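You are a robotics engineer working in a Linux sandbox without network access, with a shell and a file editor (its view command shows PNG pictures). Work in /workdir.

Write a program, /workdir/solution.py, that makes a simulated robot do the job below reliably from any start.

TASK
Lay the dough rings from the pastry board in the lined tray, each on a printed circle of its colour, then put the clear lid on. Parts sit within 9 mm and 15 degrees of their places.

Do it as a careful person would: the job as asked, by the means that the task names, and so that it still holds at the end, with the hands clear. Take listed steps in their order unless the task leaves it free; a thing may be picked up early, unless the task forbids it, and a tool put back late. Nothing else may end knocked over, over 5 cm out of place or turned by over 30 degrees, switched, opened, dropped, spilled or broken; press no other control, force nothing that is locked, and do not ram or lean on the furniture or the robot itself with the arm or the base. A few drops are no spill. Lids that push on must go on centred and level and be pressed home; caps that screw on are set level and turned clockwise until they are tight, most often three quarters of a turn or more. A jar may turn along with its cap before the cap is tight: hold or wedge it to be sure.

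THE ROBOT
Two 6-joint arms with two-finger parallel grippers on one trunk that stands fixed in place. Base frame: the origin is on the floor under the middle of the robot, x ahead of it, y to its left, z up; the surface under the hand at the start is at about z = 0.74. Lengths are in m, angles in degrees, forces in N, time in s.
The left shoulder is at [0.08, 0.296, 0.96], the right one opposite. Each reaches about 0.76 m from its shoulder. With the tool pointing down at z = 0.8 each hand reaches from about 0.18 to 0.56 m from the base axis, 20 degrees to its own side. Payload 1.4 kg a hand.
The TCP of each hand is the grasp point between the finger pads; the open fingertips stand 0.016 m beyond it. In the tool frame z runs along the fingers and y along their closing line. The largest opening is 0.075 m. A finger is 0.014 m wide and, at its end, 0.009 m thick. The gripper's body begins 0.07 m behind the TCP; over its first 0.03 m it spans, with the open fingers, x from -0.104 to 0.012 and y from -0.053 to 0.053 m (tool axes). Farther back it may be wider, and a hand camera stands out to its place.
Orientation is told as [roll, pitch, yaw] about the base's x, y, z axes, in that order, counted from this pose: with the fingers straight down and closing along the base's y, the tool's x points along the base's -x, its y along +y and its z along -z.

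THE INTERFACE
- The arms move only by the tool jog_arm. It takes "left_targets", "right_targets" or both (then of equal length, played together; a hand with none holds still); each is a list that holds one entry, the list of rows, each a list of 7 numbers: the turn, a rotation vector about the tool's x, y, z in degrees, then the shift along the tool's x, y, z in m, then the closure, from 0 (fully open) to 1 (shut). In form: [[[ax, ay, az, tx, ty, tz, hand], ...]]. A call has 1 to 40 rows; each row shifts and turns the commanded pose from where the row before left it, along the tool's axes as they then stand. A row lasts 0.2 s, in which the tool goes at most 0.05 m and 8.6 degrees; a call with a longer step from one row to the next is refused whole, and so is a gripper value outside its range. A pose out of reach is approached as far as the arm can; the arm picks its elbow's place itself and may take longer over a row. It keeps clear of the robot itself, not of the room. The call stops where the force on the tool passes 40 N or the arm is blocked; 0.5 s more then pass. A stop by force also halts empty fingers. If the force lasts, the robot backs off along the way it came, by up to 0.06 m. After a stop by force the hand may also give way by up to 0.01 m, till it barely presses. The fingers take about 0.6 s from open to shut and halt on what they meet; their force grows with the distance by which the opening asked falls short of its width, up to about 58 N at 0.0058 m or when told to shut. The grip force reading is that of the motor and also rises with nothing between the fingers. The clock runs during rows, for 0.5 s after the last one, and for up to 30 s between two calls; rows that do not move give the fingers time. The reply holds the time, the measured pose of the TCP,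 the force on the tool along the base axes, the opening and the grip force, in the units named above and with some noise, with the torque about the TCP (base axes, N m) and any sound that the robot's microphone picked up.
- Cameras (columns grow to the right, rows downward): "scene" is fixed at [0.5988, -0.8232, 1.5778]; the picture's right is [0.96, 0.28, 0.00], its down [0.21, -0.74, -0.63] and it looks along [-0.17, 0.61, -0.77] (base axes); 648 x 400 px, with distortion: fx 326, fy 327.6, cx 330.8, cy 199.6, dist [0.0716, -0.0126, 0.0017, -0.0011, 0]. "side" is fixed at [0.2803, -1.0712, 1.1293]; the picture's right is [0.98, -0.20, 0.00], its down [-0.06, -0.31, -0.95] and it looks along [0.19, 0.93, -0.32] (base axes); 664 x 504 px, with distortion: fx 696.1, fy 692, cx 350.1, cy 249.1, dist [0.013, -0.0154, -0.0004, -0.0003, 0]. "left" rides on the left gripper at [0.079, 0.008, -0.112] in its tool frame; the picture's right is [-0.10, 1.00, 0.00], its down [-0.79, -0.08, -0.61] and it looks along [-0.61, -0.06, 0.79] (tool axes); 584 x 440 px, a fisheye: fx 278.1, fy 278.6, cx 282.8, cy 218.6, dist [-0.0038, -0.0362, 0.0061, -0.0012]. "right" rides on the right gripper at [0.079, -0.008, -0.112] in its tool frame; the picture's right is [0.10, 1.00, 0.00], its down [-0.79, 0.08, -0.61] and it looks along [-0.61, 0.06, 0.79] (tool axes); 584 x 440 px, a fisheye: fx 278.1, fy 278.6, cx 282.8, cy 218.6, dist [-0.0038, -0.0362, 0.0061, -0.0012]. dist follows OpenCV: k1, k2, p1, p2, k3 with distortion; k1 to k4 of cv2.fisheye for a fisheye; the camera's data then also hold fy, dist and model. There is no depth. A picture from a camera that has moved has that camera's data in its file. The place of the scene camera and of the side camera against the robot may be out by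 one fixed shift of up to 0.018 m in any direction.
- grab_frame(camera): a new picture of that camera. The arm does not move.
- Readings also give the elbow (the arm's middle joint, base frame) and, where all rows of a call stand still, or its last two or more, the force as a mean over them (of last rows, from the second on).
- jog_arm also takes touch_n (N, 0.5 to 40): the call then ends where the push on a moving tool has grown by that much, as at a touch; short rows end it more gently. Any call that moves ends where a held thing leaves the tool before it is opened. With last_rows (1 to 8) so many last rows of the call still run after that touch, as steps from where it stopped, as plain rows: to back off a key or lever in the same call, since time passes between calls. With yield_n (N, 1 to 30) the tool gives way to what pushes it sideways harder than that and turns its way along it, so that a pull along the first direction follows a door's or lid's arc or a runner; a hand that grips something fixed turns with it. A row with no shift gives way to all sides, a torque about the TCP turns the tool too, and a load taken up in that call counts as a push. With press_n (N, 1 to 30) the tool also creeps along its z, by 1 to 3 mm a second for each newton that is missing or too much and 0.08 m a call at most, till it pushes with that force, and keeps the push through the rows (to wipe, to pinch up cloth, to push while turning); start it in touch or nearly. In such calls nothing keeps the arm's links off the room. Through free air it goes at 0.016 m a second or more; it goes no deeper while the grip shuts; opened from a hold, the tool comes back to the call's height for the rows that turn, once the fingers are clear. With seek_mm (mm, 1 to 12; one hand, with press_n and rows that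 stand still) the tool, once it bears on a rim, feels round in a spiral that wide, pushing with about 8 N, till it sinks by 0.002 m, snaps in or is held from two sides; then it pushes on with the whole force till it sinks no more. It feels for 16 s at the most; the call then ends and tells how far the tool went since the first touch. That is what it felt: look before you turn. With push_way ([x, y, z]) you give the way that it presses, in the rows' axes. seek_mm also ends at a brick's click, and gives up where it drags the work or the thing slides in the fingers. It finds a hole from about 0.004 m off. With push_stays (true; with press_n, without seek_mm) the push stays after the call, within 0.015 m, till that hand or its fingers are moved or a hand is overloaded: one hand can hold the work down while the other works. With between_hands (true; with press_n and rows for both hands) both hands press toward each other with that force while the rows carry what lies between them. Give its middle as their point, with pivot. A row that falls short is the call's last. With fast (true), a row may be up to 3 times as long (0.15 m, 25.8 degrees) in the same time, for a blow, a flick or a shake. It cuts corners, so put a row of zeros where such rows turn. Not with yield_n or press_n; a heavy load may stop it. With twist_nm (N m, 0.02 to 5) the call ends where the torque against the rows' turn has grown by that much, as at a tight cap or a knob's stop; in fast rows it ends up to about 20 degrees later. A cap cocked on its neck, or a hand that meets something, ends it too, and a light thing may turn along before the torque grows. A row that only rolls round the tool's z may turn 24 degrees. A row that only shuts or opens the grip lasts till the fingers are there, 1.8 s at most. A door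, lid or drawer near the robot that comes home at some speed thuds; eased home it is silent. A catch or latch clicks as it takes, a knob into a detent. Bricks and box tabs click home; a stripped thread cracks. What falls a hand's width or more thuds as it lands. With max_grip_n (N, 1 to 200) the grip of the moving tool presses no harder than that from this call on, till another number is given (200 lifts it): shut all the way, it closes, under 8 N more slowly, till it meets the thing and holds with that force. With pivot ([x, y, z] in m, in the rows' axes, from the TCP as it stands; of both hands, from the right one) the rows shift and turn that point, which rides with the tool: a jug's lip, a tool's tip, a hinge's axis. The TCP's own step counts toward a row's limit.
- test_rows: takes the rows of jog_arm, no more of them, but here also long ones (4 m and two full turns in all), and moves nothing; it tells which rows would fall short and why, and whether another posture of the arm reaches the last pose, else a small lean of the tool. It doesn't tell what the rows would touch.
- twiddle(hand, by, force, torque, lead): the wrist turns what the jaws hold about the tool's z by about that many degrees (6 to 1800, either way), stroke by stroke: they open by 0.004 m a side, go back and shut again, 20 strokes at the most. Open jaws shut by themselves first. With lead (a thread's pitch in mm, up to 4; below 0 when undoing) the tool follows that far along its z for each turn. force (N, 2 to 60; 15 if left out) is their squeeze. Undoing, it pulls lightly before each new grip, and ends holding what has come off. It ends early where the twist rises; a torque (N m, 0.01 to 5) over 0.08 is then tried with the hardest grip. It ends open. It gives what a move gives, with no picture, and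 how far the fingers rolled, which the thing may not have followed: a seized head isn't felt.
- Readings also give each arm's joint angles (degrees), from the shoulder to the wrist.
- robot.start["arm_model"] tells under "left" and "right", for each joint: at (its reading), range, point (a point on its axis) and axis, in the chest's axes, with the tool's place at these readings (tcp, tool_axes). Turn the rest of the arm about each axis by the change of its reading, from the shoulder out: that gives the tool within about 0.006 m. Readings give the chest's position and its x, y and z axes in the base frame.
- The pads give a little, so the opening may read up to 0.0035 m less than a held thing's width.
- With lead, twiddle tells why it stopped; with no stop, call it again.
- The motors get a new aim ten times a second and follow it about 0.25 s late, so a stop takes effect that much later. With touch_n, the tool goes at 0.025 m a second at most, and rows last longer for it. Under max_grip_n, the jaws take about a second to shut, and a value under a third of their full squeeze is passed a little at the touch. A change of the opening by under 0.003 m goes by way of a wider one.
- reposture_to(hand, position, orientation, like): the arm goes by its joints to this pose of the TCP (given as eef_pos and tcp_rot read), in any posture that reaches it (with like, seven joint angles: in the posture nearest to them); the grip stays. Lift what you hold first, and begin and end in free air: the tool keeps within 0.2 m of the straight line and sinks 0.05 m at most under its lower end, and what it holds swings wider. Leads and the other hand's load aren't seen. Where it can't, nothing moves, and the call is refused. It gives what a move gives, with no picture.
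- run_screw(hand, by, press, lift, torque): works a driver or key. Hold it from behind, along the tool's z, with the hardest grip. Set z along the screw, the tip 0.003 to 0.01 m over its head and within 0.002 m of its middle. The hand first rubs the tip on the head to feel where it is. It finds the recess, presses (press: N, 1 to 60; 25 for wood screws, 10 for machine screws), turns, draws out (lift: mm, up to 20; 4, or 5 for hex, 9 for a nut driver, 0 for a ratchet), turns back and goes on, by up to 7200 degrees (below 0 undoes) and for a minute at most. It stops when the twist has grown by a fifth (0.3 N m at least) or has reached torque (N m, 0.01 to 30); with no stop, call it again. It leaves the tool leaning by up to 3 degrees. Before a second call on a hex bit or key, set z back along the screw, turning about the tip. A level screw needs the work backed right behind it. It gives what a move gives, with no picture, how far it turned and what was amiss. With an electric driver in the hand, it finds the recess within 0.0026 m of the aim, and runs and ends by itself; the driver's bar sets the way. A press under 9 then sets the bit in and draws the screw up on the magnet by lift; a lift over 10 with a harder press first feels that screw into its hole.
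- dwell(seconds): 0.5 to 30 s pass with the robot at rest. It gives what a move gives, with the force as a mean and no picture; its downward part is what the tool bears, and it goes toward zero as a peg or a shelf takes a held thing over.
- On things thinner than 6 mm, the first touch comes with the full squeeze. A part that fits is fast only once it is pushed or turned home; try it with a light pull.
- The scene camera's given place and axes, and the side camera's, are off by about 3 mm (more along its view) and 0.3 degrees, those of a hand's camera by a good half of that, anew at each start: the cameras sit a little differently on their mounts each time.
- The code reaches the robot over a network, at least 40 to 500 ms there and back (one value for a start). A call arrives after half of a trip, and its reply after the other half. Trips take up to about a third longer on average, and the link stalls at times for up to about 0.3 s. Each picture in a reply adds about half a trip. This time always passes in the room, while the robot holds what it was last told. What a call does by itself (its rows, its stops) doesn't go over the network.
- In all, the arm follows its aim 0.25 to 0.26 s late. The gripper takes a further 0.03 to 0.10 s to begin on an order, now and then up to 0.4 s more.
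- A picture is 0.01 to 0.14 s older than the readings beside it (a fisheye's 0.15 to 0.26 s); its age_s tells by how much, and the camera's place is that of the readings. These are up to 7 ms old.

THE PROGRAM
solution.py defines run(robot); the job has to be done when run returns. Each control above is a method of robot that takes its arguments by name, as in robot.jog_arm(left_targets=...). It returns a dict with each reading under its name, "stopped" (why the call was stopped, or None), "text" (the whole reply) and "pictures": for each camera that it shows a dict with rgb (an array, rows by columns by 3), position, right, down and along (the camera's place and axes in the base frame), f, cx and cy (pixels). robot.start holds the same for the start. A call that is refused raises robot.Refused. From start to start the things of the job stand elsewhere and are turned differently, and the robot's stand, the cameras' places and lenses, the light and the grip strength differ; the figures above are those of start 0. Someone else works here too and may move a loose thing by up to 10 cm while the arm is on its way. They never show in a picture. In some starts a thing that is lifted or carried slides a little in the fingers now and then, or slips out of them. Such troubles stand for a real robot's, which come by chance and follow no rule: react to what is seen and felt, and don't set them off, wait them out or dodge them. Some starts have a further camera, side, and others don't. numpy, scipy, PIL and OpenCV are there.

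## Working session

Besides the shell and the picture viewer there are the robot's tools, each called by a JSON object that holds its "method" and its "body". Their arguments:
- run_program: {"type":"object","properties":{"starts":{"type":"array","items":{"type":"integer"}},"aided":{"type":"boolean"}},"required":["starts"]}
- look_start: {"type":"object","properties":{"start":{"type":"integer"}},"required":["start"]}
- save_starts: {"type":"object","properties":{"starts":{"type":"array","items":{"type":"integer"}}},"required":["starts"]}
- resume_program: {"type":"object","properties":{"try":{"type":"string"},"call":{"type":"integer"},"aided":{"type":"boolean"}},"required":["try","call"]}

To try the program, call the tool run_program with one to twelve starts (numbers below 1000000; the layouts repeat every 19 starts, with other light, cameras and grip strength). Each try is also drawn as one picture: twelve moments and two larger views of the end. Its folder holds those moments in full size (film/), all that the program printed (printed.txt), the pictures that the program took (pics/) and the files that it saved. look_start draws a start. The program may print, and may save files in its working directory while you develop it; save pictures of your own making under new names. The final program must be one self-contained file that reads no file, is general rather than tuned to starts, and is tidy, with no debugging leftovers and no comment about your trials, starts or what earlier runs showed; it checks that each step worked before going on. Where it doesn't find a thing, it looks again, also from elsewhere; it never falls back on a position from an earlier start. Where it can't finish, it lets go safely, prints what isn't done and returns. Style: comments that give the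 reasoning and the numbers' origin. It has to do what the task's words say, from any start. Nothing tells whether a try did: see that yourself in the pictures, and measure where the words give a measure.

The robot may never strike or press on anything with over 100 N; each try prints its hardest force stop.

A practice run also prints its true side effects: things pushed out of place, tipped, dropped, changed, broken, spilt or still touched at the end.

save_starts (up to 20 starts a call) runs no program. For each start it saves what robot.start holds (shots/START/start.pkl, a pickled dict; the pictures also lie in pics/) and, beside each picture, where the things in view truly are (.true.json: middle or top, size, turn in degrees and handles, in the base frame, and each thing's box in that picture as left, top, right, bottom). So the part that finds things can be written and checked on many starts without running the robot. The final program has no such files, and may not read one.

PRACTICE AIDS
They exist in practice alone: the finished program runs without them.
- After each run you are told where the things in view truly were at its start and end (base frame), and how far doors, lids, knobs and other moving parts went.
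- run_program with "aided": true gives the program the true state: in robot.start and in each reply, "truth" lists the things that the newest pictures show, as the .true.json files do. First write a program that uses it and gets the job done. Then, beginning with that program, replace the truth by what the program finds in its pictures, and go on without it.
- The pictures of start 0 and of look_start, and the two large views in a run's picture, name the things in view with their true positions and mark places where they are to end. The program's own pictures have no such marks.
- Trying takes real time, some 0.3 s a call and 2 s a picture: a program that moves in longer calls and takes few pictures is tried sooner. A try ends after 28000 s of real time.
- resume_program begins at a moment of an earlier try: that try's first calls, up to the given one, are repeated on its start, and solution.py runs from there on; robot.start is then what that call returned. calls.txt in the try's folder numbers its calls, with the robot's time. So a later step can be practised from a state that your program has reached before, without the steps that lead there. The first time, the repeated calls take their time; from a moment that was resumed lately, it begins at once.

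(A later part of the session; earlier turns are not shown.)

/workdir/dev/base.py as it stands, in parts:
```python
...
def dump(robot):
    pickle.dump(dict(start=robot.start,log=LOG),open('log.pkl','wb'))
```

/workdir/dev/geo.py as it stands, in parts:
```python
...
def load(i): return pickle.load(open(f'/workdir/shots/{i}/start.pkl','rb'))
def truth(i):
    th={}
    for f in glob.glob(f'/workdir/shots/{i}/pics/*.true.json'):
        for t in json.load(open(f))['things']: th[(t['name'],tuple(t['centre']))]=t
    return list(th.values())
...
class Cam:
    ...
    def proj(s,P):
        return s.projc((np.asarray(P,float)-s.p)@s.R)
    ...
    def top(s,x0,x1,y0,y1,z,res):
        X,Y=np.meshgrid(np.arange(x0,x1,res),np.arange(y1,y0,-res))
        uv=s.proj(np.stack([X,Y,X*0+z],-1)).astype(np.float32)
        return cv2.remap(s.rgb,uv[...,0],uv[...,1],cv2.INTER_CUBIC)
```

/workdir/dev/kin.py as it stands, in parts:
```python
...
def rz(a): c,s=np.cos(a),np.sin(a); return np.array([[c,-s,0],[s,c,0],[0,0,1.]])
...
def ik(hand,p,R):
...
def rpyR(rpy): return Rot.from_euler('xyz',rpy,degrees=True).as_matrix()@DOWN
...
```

View /workdir/view/a.png

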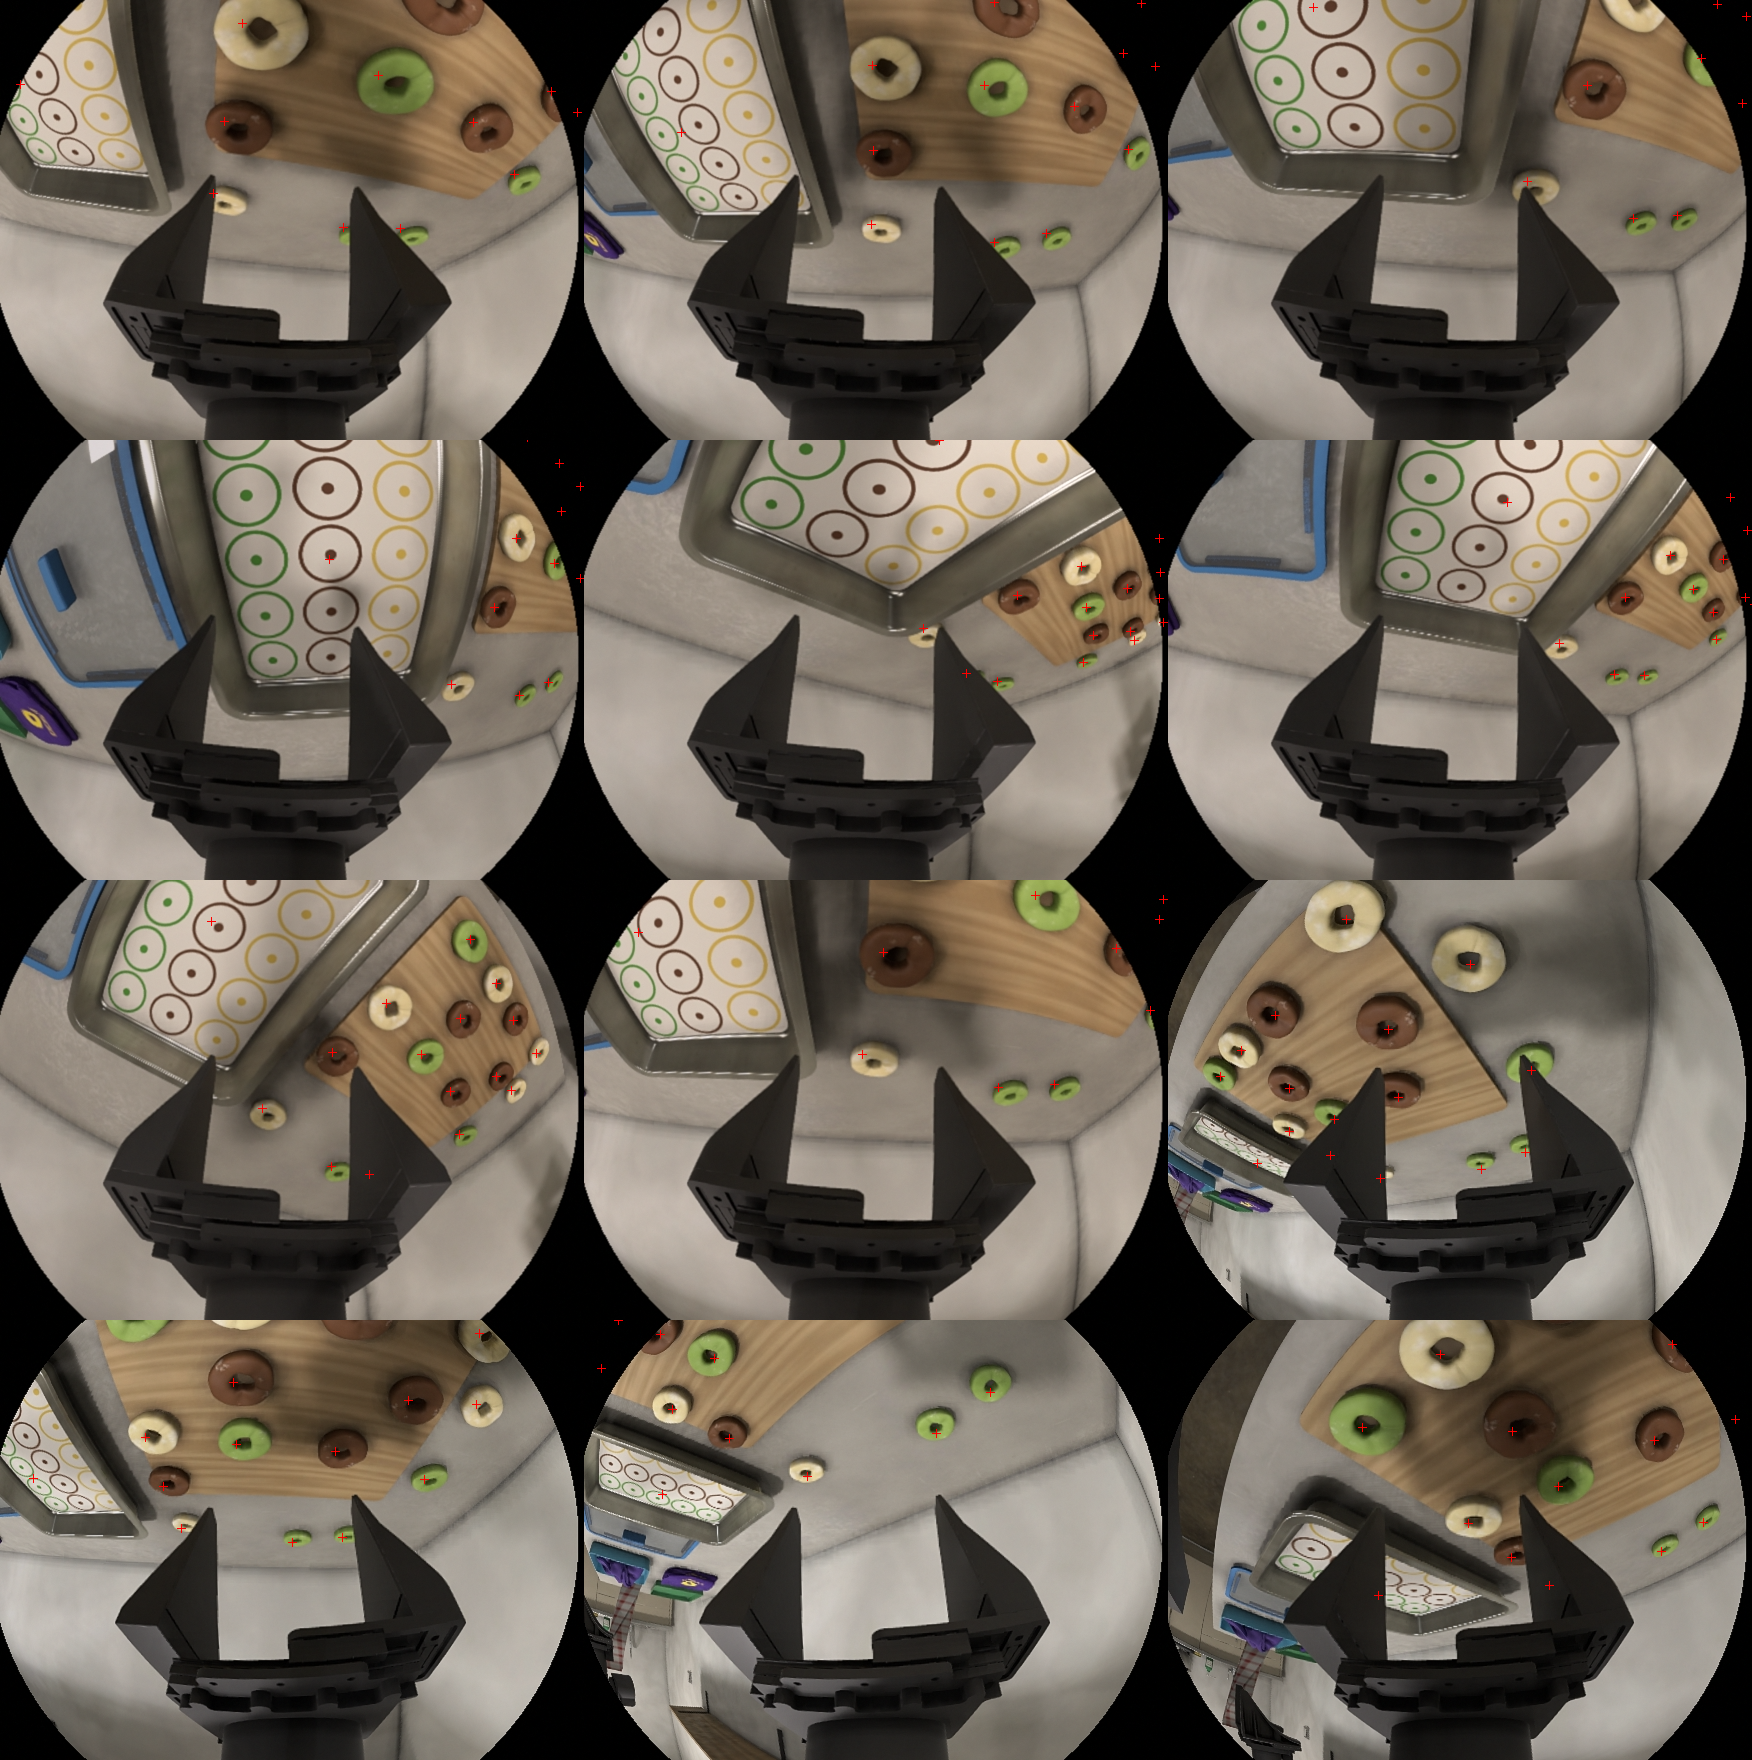

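```bash
cd /workdir; python3 -c "import matplotlib; print(matplotlib.__version__)"; pip list 2>/dev/null | head -40; cat > dev/col.py <<'E'
import sys; sys.path.insert(0,'/workdir/dev')
from geo import *; from kin import *
def balance(rgb):
    px=rgb[::3,::3].reshape(-1,3).astype(float); px=px[(px.min(1)>60)&(px.max(1)<235)]
    c=np.log(px[:,[0,2]]/px[:,[1]]); m=np.median(c,0)
    for r in (.15,.1,.06,.06): m=np.median(c[np.linalg.norm(c-m,axis=1)<r],0)
    return m
rows=[]; tiles=[]
for i in range(38):
    s=load(i); th=truth(i)
    for h in ('left','right'):
        c=Cam(s['pictures'][h]); wb=balance(c.rgb)
        for t in th:
            if 'ring' not in t['name']: continue
            P=np.array(t['centre']); v=P-c.p; 
            u=c.proj(P)
            if not(60<u[0]<520 and 40<u[1]<150) : continue
            im=c.top(P[0]-.05,P[0]+.0499,P[1]-.05,P[1]+.0499,P[2],.001)
            L=np.log(im.astype(np.float32)+4); g=cv2.GaussianBlur(L,(0,0),1.2)
            gx=cv2.Sobel(g,-1,1,0)/8; gy=cv2.Sobel(g,-1,0,1)/8
            S=np.zeros((100,100),np.float32)
            for a in np.arange(24)*np.pi/12:
                e=np.minimum(np.linalg.norm(gx*np.cos(a)+gy*np.sin(a),axis=2),.1); e=cv2.dilate(e,np.ones((3,3)))
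                S+=np.roll(e,(-int(round(26*np.sin(a))),-int(round(26*np.cos(a)))),(0,1))
            y,x=np.unravel_index(S[30:70,30:70].argmax(),(40,40)); x+=30;y+=30
            Y,X=np.mgrid[:100,:100]; r=np.hypot(X-x,Y-y)
            ann=im[(r>13)&(r<22)].astype(float); bg=im[(r>32)&(r<38)].astype(float)
            f=lambda a:(np.log((a[:,[0,2]]+1)/(a[:,[1]]+1))-wb)
            rows.append((t['name'][:4],P[2]>.752,np.median(f(ann),0),np.median(ann[:,1]),np.median(f(bg),0),np.median(bg[:,1]),f(ann).std(0),wb))
for n in ('plai','coco','pand'):
    R=[r for r in rows if r[0]==n]
    print(n,len(R),np.percentile([[*r[2],r[3],*r[6]] for r in R],[1,10,50,90,99],axis=0).round(2))
for b in (0,1):
    R=[r for r in rows if r[1]==b]
    print('bg',b,len(R),np.percentile([[*r[4],r[5]] for r in R],[1,10,50,90,99],axis=0).round(2))
print(np.percentile([r[7] for r in rows],[0,10,50,90,100],axis=0))
L=pickle.load(open('runs/005_start0/log.pkl','rb'))
print(np.array([balance(l['r']['pictures'][l['cam']]['rgb']) for l in L['log'] if l['kind']=='pic']).round(3).T)
for h in ('left','right'):
    E=[];prev=None
    for l in L['log']:
        if l['kind']=='go' and l['hand']==h:
            qc=ik(h,l['cp'],l['cR'])[0]; q=ik(h,np.array(l['r'][h+'_eef_pos']),rpyR(l['r'][h+'_tcp_rot']))[0]
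            if prev is not None: print(h,(q-qc).round(2)[[0,1,3,4,5,6]],(qc-prev).round(0)[[0,1,3,4,5,6]]) if len(E)<14 else 0
            E.append(0)
            prev=qc
E
python3 dev/col.py
```

```text
plai 98 [[-3.000e-02 -2.700e-01  9.952e+01  0.000e+00  4.000e-02]
 [ 3.000e-02 -2.400e-01  1.294e+02  1.000e-02  4.000e-02]
 [ 5.000e-02 -2.000e-01  1.830e+02  1.000e-02  5.000e-02]
 [ 6.000e-02 -1.800e-01  2.245e+02  2.000e-02  6.000e-02]
 [ 1.600e-01 -9.000e-02  2.550e+02  6.000e-02  8.000e-02]]
coco 79 [[ 2.30e-01 -3.50e-01  3.89e+01  3.00e-02  3.00e-02]
 [ 3.10e-01 -3.20e-01  4.84e+01  3.00e-02  4.00e-02]
 [ 3.30e-01 -2.60e-01  7.20e+01  3.00e-02  5.00e-02]
 [ 3.50e-01 -2.20e-01  8.70e+01  4.00e-02  6.00e-02]
 [ 3.60e-01 -2.10e-01  9.83e+01  1.10e-01  1.60e-01]]
pand 70 [[-2.0000e-01 -6.7000e-01  5.3340e+01  1.0000e-02  3.0000e-02]
 [-2.0000e-01 -6.2000e-01  9.5300e+01  1.0000e-02  3.0000e-02]
 [-1.8000e-01 -5.6000e-01  1.4275e+02  1.0000e-02  4.0000e-02]
 [-1.7000e-01 -5.2000e-01  1.9010e+02  2.0000e-02  6.0000e-02]
 [-5.0000e-02 -4.3000e-01  2.0913e+02  1.5000e-01  4.1000e-01]]
bg 0 48 [[ 0.0000e+00 -1.0000e-01  5.9410e+01]
 [ 1.0000e-02 -7.0000e-02  6.9700e+01]
 [ 1.0000e-02 -3.0000e-02  9.0000e+01]
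 [ 2.0000e-02 -2.0000e-02  1.2130e+02]
 [ 3.0000e-02 -1.0000e-02  1.4513e+02]]
bg 1 199 [[ 1.0000e-02 -2.9000e-01  7.1820e+01]
 [ 3.0000e-02 -2.7000e-01  8.2800e+01]
 [ 1.5000e-01 -2.4000e-01  1.1100e+02]
 [ 1.7000e-01 -8.0000e-02  1.3620e+02]
 [ 1.8000e-01 -2.0000e-02  1.6506e+02]]
[[-0.03118293 -0.15415068]
 [-0.00734149 -0.12470348]
 [ 0.03149867 -0.08104121]
 [ 0.05480824 -0.03448618]
 [ 0.07669262 -0.01916992]]
[[ 0.07   0.069  0.069  0.067  0.07   0.068  0.07   0.069  0.071  0.067
   0.07   0.07   0.072  0.07   0.071  0.067  0.07   0.068  0.067  0.069
   0.065  0.071  0.071  0.068  0.068  0.071  0.071  0.071  0.065  0.069
   0.07   0.069  0.071  0.071  0.069  0.072  0.039  0.035  0.038  0.037
   0.036  0.04   0.037  0.037  0.038  0.038  0.037  0.037  0.039  0.038
   0.041  0.038  0.038  0.038  0.038  0.039  0.038  0.037  0.038  0.039]
 [-0.084 -0.08  -0.081 -0.077 -0.081 -0.079 -0.083 -0.081 -0.089 -0.078
  -0.082 -0.084 -0.089 -0.081 -0.084 -0.077 -0.084 -0.079 -0.077 -0.081
  -0.075 -0.086 -0.083 -0.079 -0.08  -0.079 -0.088 -0.083 -0.076 -0.08
  -0.086 -0.08  -0.08  -0.083 -0.08  -0.089 -0.067 -0.059 -0.063 -0.056
  -0.056 -0.072 -0.054 -0.056 -0.066 -0.065 -0.054 -0.058 -0.07  -0.059
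  -0.063 -0.058 -0.063 -0.058 -0.058 -0.067 -0.059 -0.061 -0.067 -0.059]]
left [-0.13 -0.46 -0.35  0.25  0.46  0.45] [ 14.   5.  27. -47.  -5.  -9.]
left [-0.2  -0.61  0.9  -1.18 -0.9  -0.91] [ 33.   2. -11.   3.  26.  63.]
left [ 0.01 -1.47  1.87 -1.24  0.72  0.81] [-23.  24. -46.  15. -31. -65.]
left [ 0.27  0.14  0.11 -0.02 -0.51 -0.55] [ 29. -11.  38. -19.  13.  27.]
left [ 0.09 -0.95  0.68 -0.86 -0.63 -0.69] [  0.   8. -12.   3.   9.  23.]
left [ 0.14 -1.03  0.99 -0.79  0.77  0.76] [-38.   4. -14.  28. -11.  -9.]
left [ 0.19 -0.99  0.68 -0.34 -0.37  0.76] [50. -8. -7. -6.  7. -4.]
left [ 0.37  1.14 -0.42  0.62 -0.17  0.82] [-12. -14.  40. -29.   1.  -1.]
left [ 0.18  0.03  1.49 -0.85  0.55  0.51] [-34.  -7.  -3.  31.  -9. -33.]
left [-0.1  -1.12  1.04 -0.87 -0.44 -0.6 ] [  2.  33. -57.   7.   7.  34.]
left [-0.13 -1.26  1.5   0.03 -0.73 -0.57] [ 46.  -1.  28. -32.  12.  19.]
left [ 0.16  1.54 -0.73 -0.53  0.59  0.88] [-27. -21.  15.  14. -15. -25.]
left [-0.06 -1.25  1.29  0.32  0.72  0.59] [-29.   2.   2. -12. -14. -35.]
right [ 0.02 -0.01  0.01 -0.   -0.    0.02] [0. 0. 0. 0. 0. 0.]
right [-0.41 -1.29  1.01  0.77 -0.69  0.78] [  7.  27. -14. -38.  15.  -3.]
right [ 0.19 -0.42  1.29 -0.79  0.52 -0.57] [-4. -1. -8. 22. -3. 16.]
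right [0.02 0.56 0.17 0.53 0.48 0.72] [-14.  -1.   6. -15.  -3. -24.]
right [ 0.12  1.32 -0.55 -0.25  0.61  0.42] [-16. -11.  15.  12.  -8.  -5.]
right [-0.48  1.02 -0.34  0.63  0.61  0.54] [  3.  -1.   2. -23. -13. -38.]
right [ 0.22  1.19 -0.69 -0.46 -0.71 -0.96] [ -4. -12.  12.   4.  10.  18.]
right [ 0.09 -1.1   0.64 -0.37 -0.35  0.55] [ 17.  29. -51.  41.   1.  -4.]
right [-0.2  -0.86 -1.18  0.79 -0.52 -0.73] [  8.   4.  11. -30.  14.  40.]
right [-0.17  1.32 -0.82 -0.19  0.45  0.55] [ 14. -33.  35.  -6.  -2. -10.]
right [ 0.06 -0.85  1.21 -1.04  0.77  0.45] [-45. -11.  20.  -5. -19. -42.]
right [-0.07 -0.97  1.06  0.71  0.6   0.76] [10.  1. -0. -3. -2. -2.]
right [-0.07 -1.43  1.21 -0.5  -0.62 -0.53] [ 17.   8. -19.  21.  11.  30.]Traceback (most recent call last):
  File "<string>", line 1, in <module>
    import matplotlib; print(matplotlib.__version__)
    ^^^^^^^^^^^^^^^^^
ModuleNotFoundError: No module named 'matplotlib'
```

```bash
cd /workdir; cat > dev/det0.py <<'E'
import sys; sys.path.insert(0,'/workdir/dev')
from geo import *; from kin import *
from scipy.optimize import least_squares
def balance(rgb):
    px=rgb[::3,::3].reshape(-1,3).astype(float); px=px[(px.min(1)>60)&(px.max(1)<235)]
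    c=np.log(px[:,[0,2]]/px[:,[1]]); m=np.median(c,0)
    for r in (.15,.1,.06,.06): m=np.median(c[np.linalg.norm(c-m,axis=1)<r],0)
    return m
def ramp(x,a,b): return np.clip((x-a)/(b-a),0,1)
def masks(rgb,wb):
    f=cv2.GaussianBlur(rgb.astype(np.float32),(0,0),0.6)+2
    a=np.log(f[...,0]/f[...,1])-wb[0]; b=np.log(f[...,2]/f[...,1])-wb[1]; g=f[...,1]
    ref=np.median(g[g>60])
    cocoa=ramp(a,.19,.29)*ramp(b,-.5,-.42)*ramp(g,12,24)
    pandan=ramp(a,-.02,-.13)*ramp(b,-.2,-.4)*ramp(g,12,30)
    plain=ramp(a,.15,.07)*ramp(a,-.1,-.03)*ramp(b,-.06,-.17)*ramp(b,-.42,-.32)*ramp(g/ref,.45,.75)
    return np.dstack([plain,cocoa,pandan]).astype(np.float32),a,b,g
if __name__=='__main__':
    ims=[]
    for run,ids in (('005_start0',(0,3,6,38)),('005_start3',(1,2,37,40))):
        L=pickle.load(open(f'/workdir/runs/{run}/log.pkl','rb'))
        pics=[l for l in L['log'] if l['kind']=='pic']
        for i in ids:
            l=pics[i]; rgb=l['r']['pictures'][l['cam']]['rgb']; m,a,b,g=masks(rgb,balance(rgb))
            ims.append(np.vstack([rgb[:300],(m[:300]*255).astype(np.uint8)]))
    for i in (26,28,25,18):
        rgb=load(i)['pictures']['right']['rgb']; m,a,b,g=masks(rgb,balance(rgb))
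        ims.append(np.vstack([rgb[:300],(m[:300]*255).astype(np.uint8)]))
    cv2.imwrite('/workdir/view/a.png',np.vstack([np.hstack(ims[i:i+4]) for i in range(0,12,4)])[...,::-1])
E
python3 dev/det0.py
```

```text
(no output)
```

View /workdir/view/a.png

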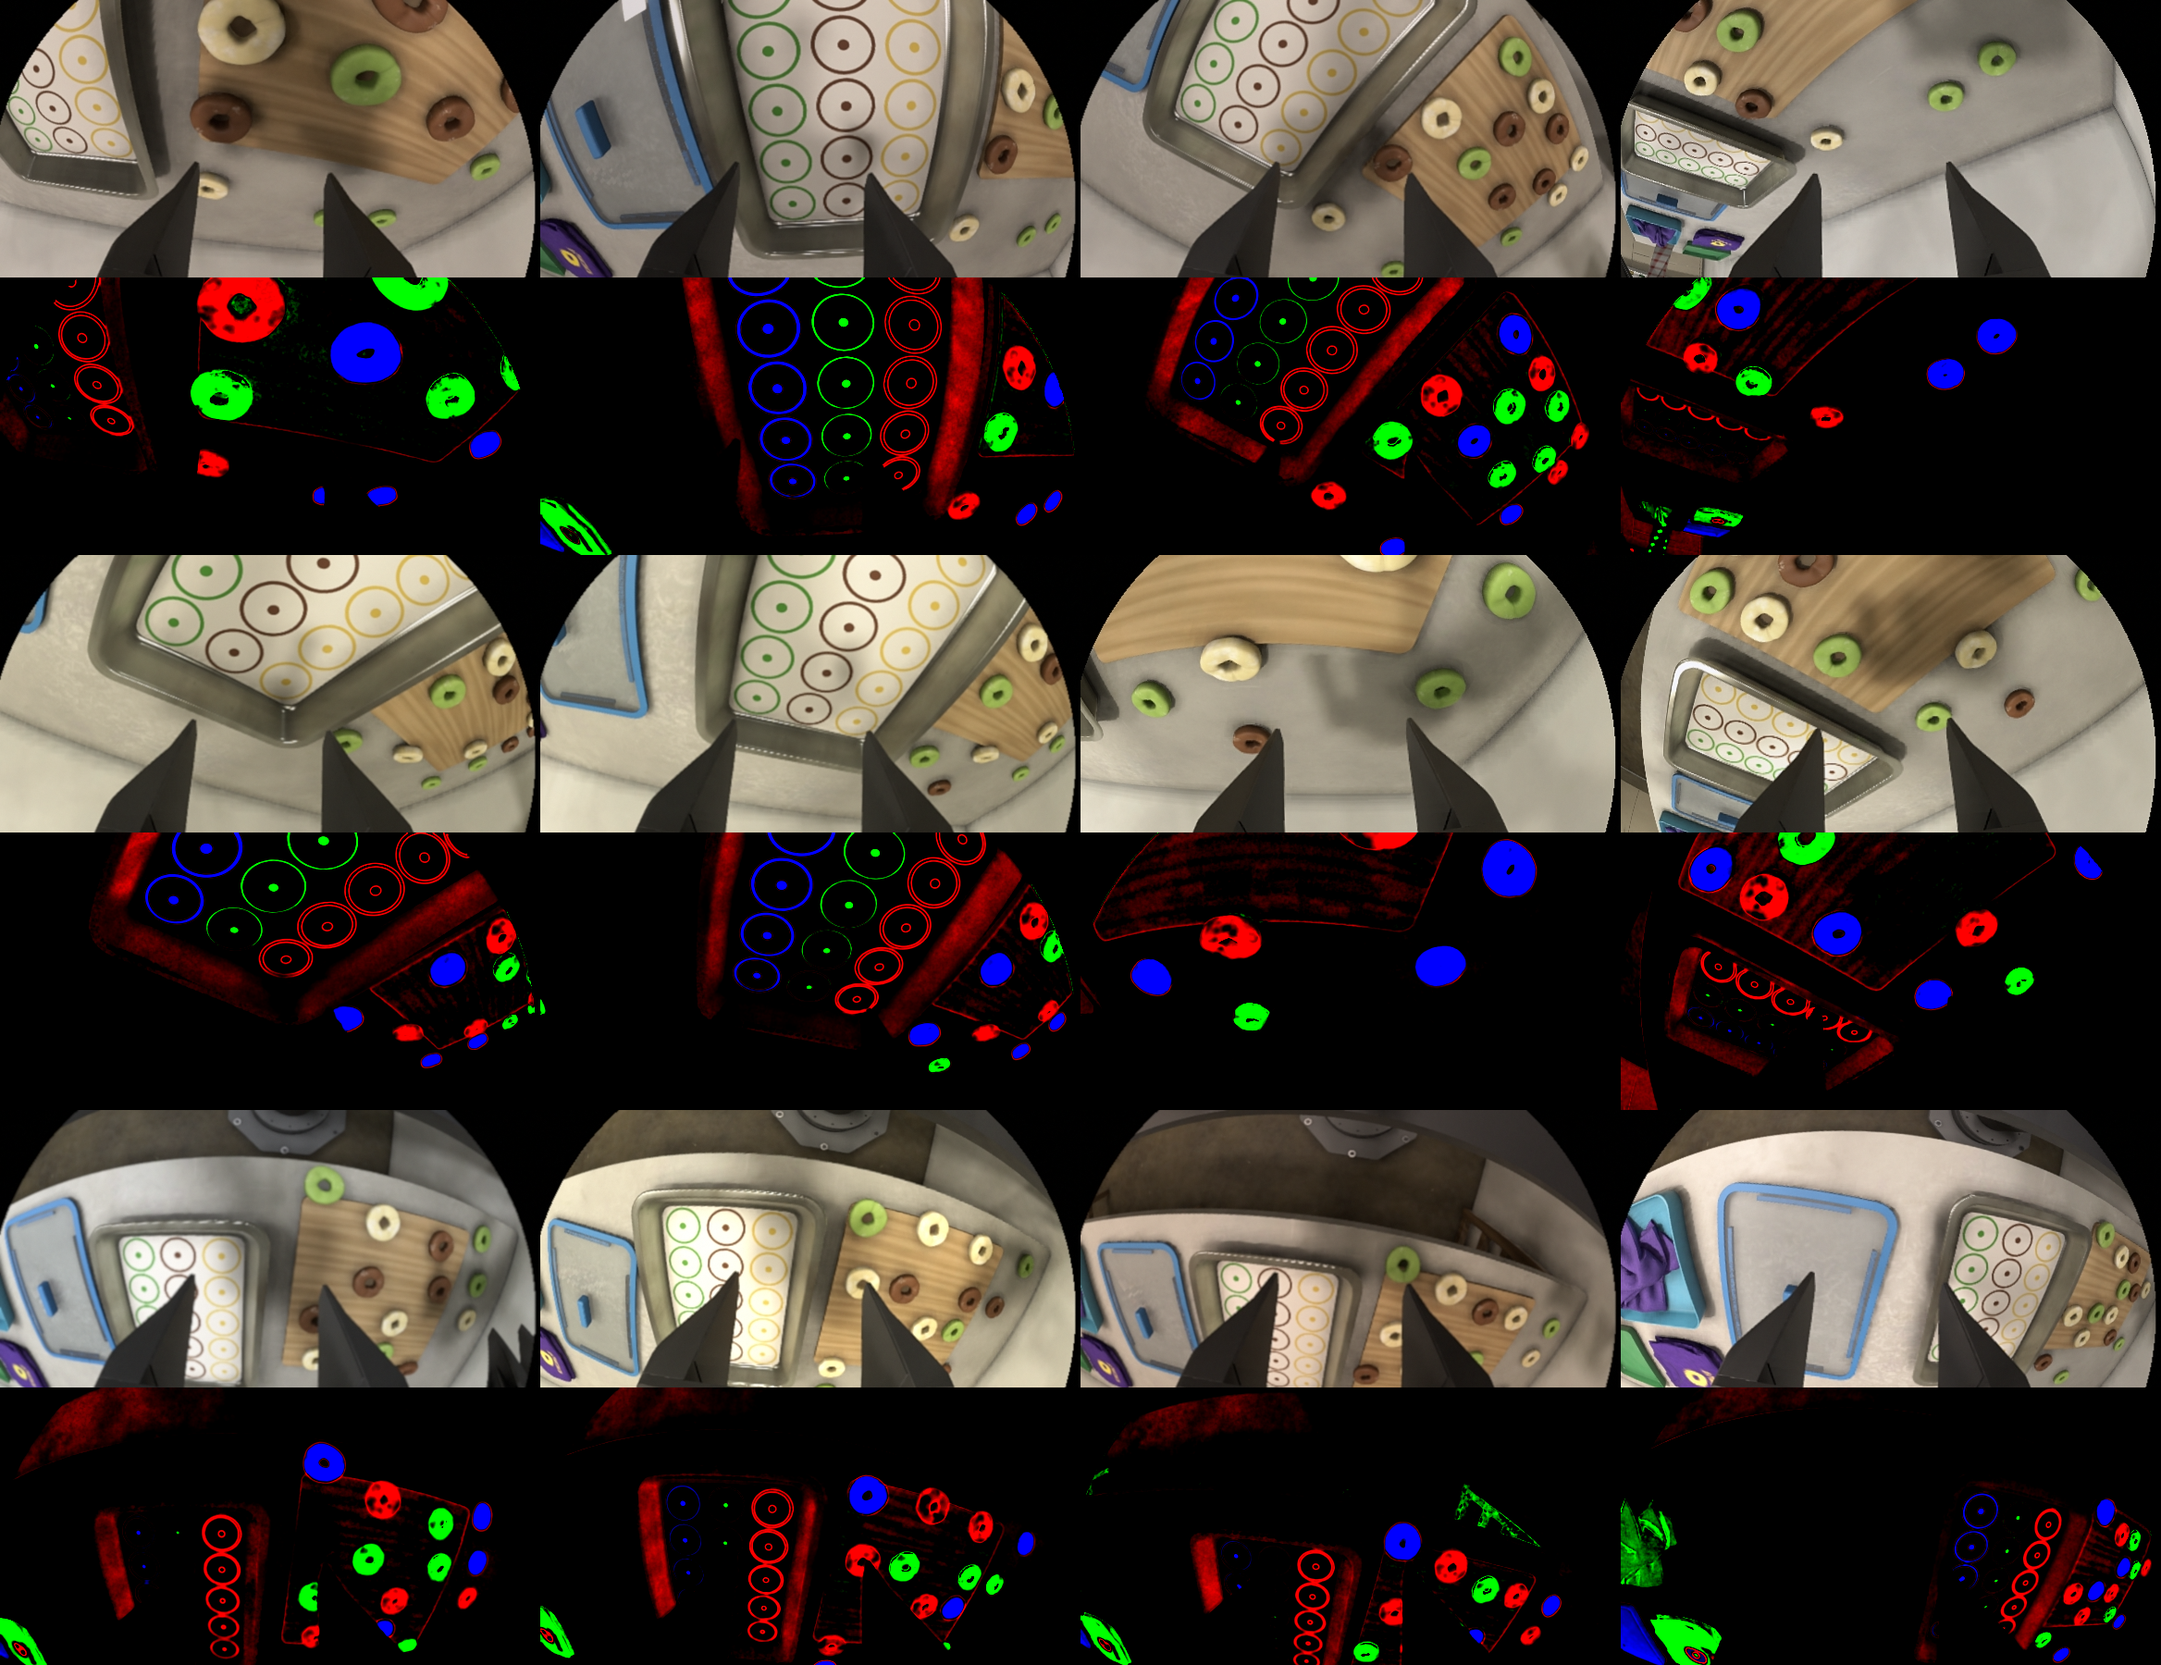

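```bash
cd /workdir; cat > dev/an1.py <<'E'
import sys; sys.path.insert(0,'/workdir/dev')
from det0 import *
np.set_printoptions(precision=2,suppress=True,linewidth=200)
def samp(c,img,P):
    uv=c.proj(P).astype(np.float32); return cv2.remap(img,uv[...,0],uv[...,1],cv2.INTER_LINEAR),uv
A=np.arange(48)*2*np.pi/48; U=np.stack([np.cos(A),np.sin(A),0*A],1)
def fitcirc(e,ok,shape):
    w=ok*1.; M=np.c_[U[:,:2],np.ones(48)]; y=e-shape
    for it in range(8):
        if w.sum()<12: return None
        x=np.linalg.lstsq(M*w[:,None],y*w,rcond=None)[0]; r=y-M@x; w=ok/(1+(r/.0008)**2)
    return x,(ok&(abs(r)<.0015)).mean()
def ring(c,m,dark,P):
    P=np.array(P,float)
    # coarse
    g=np.arange(-.06,.06,.0015); X,Y=np.meshgrid(g,g); im,_=samp(c,m,P+np.stack([X,Y,0*X],-1))
    k=np.hypot(*np.mgrid[-22:23,-22:23])*.0015; K=((k<.024)&(k>.01))*1.; K/=K.sum(); K2=((k>.028)&(k<.033))*1.; K-=K2/K2.sum()
    S=cv2.filter2D(im,-1,K); S[np.hypot(X,Y)>.03]=0; i=np.unravel_index(S.argmax(),S.shape)
    if S[i]<.5: return None
    P=P+[X[i],Y[i],0]
    for it in range(3):
        v=P-c.p; t=np.hypot(*v[:2])/-v[2]; d=v[:2]/np.hypot(*v[:2]); shape=.017+np.sqrt(.0083**2+(.0075*t*(U[:,:2]@d))**2)
        s=np.arange(-.007,.0071,.0004); pts=P+U[:,None]*(shape[:,None]+s)[...,None]
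        pr,uv=samp(c,m,pts); dk,_=samp(c,dark,pts)
        gr=cv2.GaussianBlur(-np.gradient(pr,axis=1),(9,1),1.5); j=gr.argmax(1); ok=(pr[:,:8].mean(1)>.4)&(pr[:,-6:].mean(1)<.3)&(dk.min(1)>.5)
        f=fitcirc(shape+s[j],ok,shape)
        if f is None: return None
        P=P+[*f[0][:2],0]
    if f[1]<.6: return None
    return c.proj(P),f[0][2]
def circ(c,ink,dark,P):
    P=np.array(P,float)
    g=np.arange(-.06,.06,.001); X,Y=np.meshgrid(g,g); im,_=samp(c,ink,P+np.stack([X,Y,0*X],-1))
    im=np.clip(cv2.morphologyEx(im,cv2.MORPH_BLACKHAT,np.ones((11,11))),0,.3)
    k=np.hypot(*np.mgrid[-33:34,-33:34])*.001; K=(abs(k-.0265)<.002)*1.; K/=K.sum(); K2=((k>.008)&(k<.021))*1.; K-=K2/K2.sum()
    S=cv2.filter2D(im,-1,K); S[np.hypot(X,Y)>.025]=0; i=np.unravel_index(S.argmax(),S.shape)
    if S[i]<.08: return None
    P=P+[X[i],Y[i],0]
    for it in range(3):
        s=np.arange(-.004,.0041,.0002); pts=P+U[:,None]*(.0265+s)[None,:,None]
        pr,uv=samp(c,ink,pts); dk,_=samp(c,dark,pts)
        pr=cv2.GaussianBlur(pr,(21,1),4); j=pr.argmin(1); ok=(pr[:,0]-pr.min(1)>.08)&(pr[:,-1]-pr.min(1)>.04)&(dk.min(1)>.5)
        f=fitcirc(.0265+s[j],ok,.0265)
        if f is None: return None
        P=P+[*f[0][:2],0]
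    if f[1]<.6: return None
    return c.proj(P),f[0][2]
def collect(run):
    L=pickle.load(open(f'/workdir/runs/{run}/log.pkl','rb')); out=[]
    for l in L['log']:
        if l['kind']!='pic' or l['cam']!=l['hand']: continue
        c=Cam(l['r']['pictures'][l['cam']]); c0=(c.p.copy(),c.R.copy()); m,a,b,g=masks(c.rgb,balance(c.rgb))
        gm=np.zeros(g.shape,np.uint8); cv2.fillPoly(gm,[np.array([[0,440],[90,300],[200,165],[228,165],[228,300],[338,300],[338,165],[368,165],[480,300],[584,440]])],1)
        dark=((gm==0)&(c.rgb.max(2)>12)).astype(np.float32); ink=np.log(c.rgb[...,2].astype(np.float32)+10)
        th=L['start']['truth']; tr=[t for t in th if 'tray' in t['name']][0]; Rt=rz((tr['yaw']+90)*D)
        for it in range(3):
            F=[]
            for k,t in enumerate(th):
                if 'ring' in t['name']:
                    v=np.array(t['centre'])-c.p
                    if np.hypot(*v[:2])>-2.2*v[2]: continue
                    r=ring(c,m[...,['plai','coco','pand'].index(t['name'][:4])].copy(),dark,t['centre'])
                    if r: F.append((('r',k),np.array(t['centre']),*r))
            for i in range(5):
                for j in range(3):
                    P=np.array([*tr['centre'][:2],.743])+Rt@[(i-2)*.059,(j-1)*.064,0]; v=P-c.p
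                    if np.hypot(*v[:2])>-1.8*v[2]: continue
                    r=circ(c,ink,dark,P)
                    if r: F.append((('c',i,j),P,*r))
            if len(F)<2: break
            P=np.array([f[1] for f in F]); uv=np.array([f[2] for f in F])
            def res(x):
                c.p=c0[0]+x[:3]; c.R=Rot.from_rotvec(x[3:]).as_matrix()@c0[1]
                return np.r_[(c.proj(P)-uv).ravel(),x[:3]/.01,x[3:]/.05]
            s=least_squares(res,np.zeros(6),loss='soft_l1'); res(s.x)
        out.append(dict(hand=l['hand'],F=F,c0=c0,cam=c,p=l['p'],R=l['R'],cp=l['cp'],cR=l['cR'],force=l['F'],last=l['last'],x=s.x if len(F)>1 else None))
        c.rgb=None
    return out,th
if __name__=='__main__':
  for run in sys.argv[1:]:
    out,th=collect(run); pickle.dump((out,th),open(f'/workdir/dev/{run}.pkl','wb'))
    for o in out:
        if len(o['F'])>=7: print(o['hand'],len(o['F']),o['x'][:3]*1000,o['x'][3:]/D,np.array([np.median([f[3] for f in o['F'] if f[0][0]==k]or[0])*1000 for k in 'rc']))
E
time python3 dev/an1.py 005_start0 005_start3 | awk 'NR%3==0'
```

```text
right 9 [ 0.91 -1.35 -1.85] [-0.55  1.18 -1.26] [-0.14 -0.58]
right 13 [-1.65  0.4  -1.78] [ 0.5   1.05 -0.97] [ 0.54 -0.53]
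right 23 [ 1.8  -4.5  -3.71] [-1.26  0.84 -1.46] [ 0.55 -0.7 ]
right 20 [-0.23 -2.64 -0.41] [-0.63  1.01 -1.37] [ 0.64 -0.66]
right 14 [ 2.23 -3.8  -3.05] [-1.68  0.79 -1.39] [ 0.17 -0.68]
right 12 [ 0.8  -5.64 -2.86] [-0.53  0.94 -0.99] [ 0.07 -0.64]
right 12 [0.33 0.23 0.74] [-0.12  0.73 -1.22] [ 0.17 -0.62]
right 11 [2.58 0.64 0.47] [ 0.02  1.38 -1.1 ] [ 0.22 -0.62]
right 19 [-0.45  1.12  1.33] [-1.1   1.17 -1.47] [ 0.49 -0.6 ]
right 10 [ 2.18 -4.85 -3.42] [-1.5   1.01 -1.47] [ 0.4  -0.64]
right 16 [-0.7  -1.91 -0.41] [-0.47  1.43 -1.61] [-0.15 -0.62]
left 9 [-5.02 -0.8  -4.18] [-1.24 -1.88 -0.5 ] [-0.14 -0.57]
left 7 [-5.13 -4.02 -5.65] [-0.88 -1.78 -0.23] [-0.28  0.  ]
left 12 [-2.17 -2.62 -3.42] [-0.93 -1.69 -0.07] [ 0.13 -0.64]
left 18 [-1.98  0.57 -4.18] [-1.13 -1.7  -0.16] [ 0.52 -0.72]
left 9 [-3.35  0.88 -2.2 ] [-0.34 -2.28 -0.33] [-0.2  0. ]
right 11 [-1.58 -1.34 -3.22] [-1.33  3.65 -2.42] [-0.52 -0.53]
right 17 [-0.98  3.06 -1.43] [-0.92  3.31 -2.2 ] [-0.69 -0.6 ]
right 20 [ 1.08 -6.57 -4.41] [-3.09  2.16 -2.26] [-0.44 -0.57]
right 12 [ 4.37 -6.51 -5.35] [-2.32  2.6  -1.51] [ 0.33 -0.62]
right 12 [3.48 1.27 0.19] [-1.63  2.78 -1.64] [-0.59 -0.6 ]
right 22 [-1.27 -0.38  0.12] [-2.55  1.93 -1.88] [-0.78 -0.63]
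right 9 [ 3.33 -7.61 -6.86] [-3.25  1.51 -1.96] [ 0.03 -0.53]
right 11 [ 2.35  2.51 -0.63] [-0.97  3.26 -2.06] [-1.22 -0.6 ]
right 15 [ 3.49 -1.56 -2.76] [-2.29  2.44 -1.55] [ 0.18 -0.63]
right 13 [2.97 3.44 1.51] [-1.37  3.04 -1.72] [-0.45 -0.58]
right 12 [ 3.51  1.57 -3.07] [-1.29  2.57 -1.46] [-1.31 -0.52]
right 21 [2.64 3.13 0.71] [-2.16  2.44 -1.77] [-0.27 -0.59]
left 7 [ 1.44 -3.84 -1.34] [ 1.95 -0.39 -0.13] [-0.22  0.  ]
left 11 [-4.45 -4.03 -1.98] [ 1.05 -2.02 -0.21] [ 0.3  -0.69]
left 14 [-5.67 -2.5  -3.8 ] [ 1.05 -2.05 -0.11] [-0.39 -0.58]
left 7 [-4.8  -5.02 -2.61] [ 1.48 -1.65  0.01] [ 0.22 -0.56]
real	1m9.274s
user	1m9.025s
sys	0m0.300s
```

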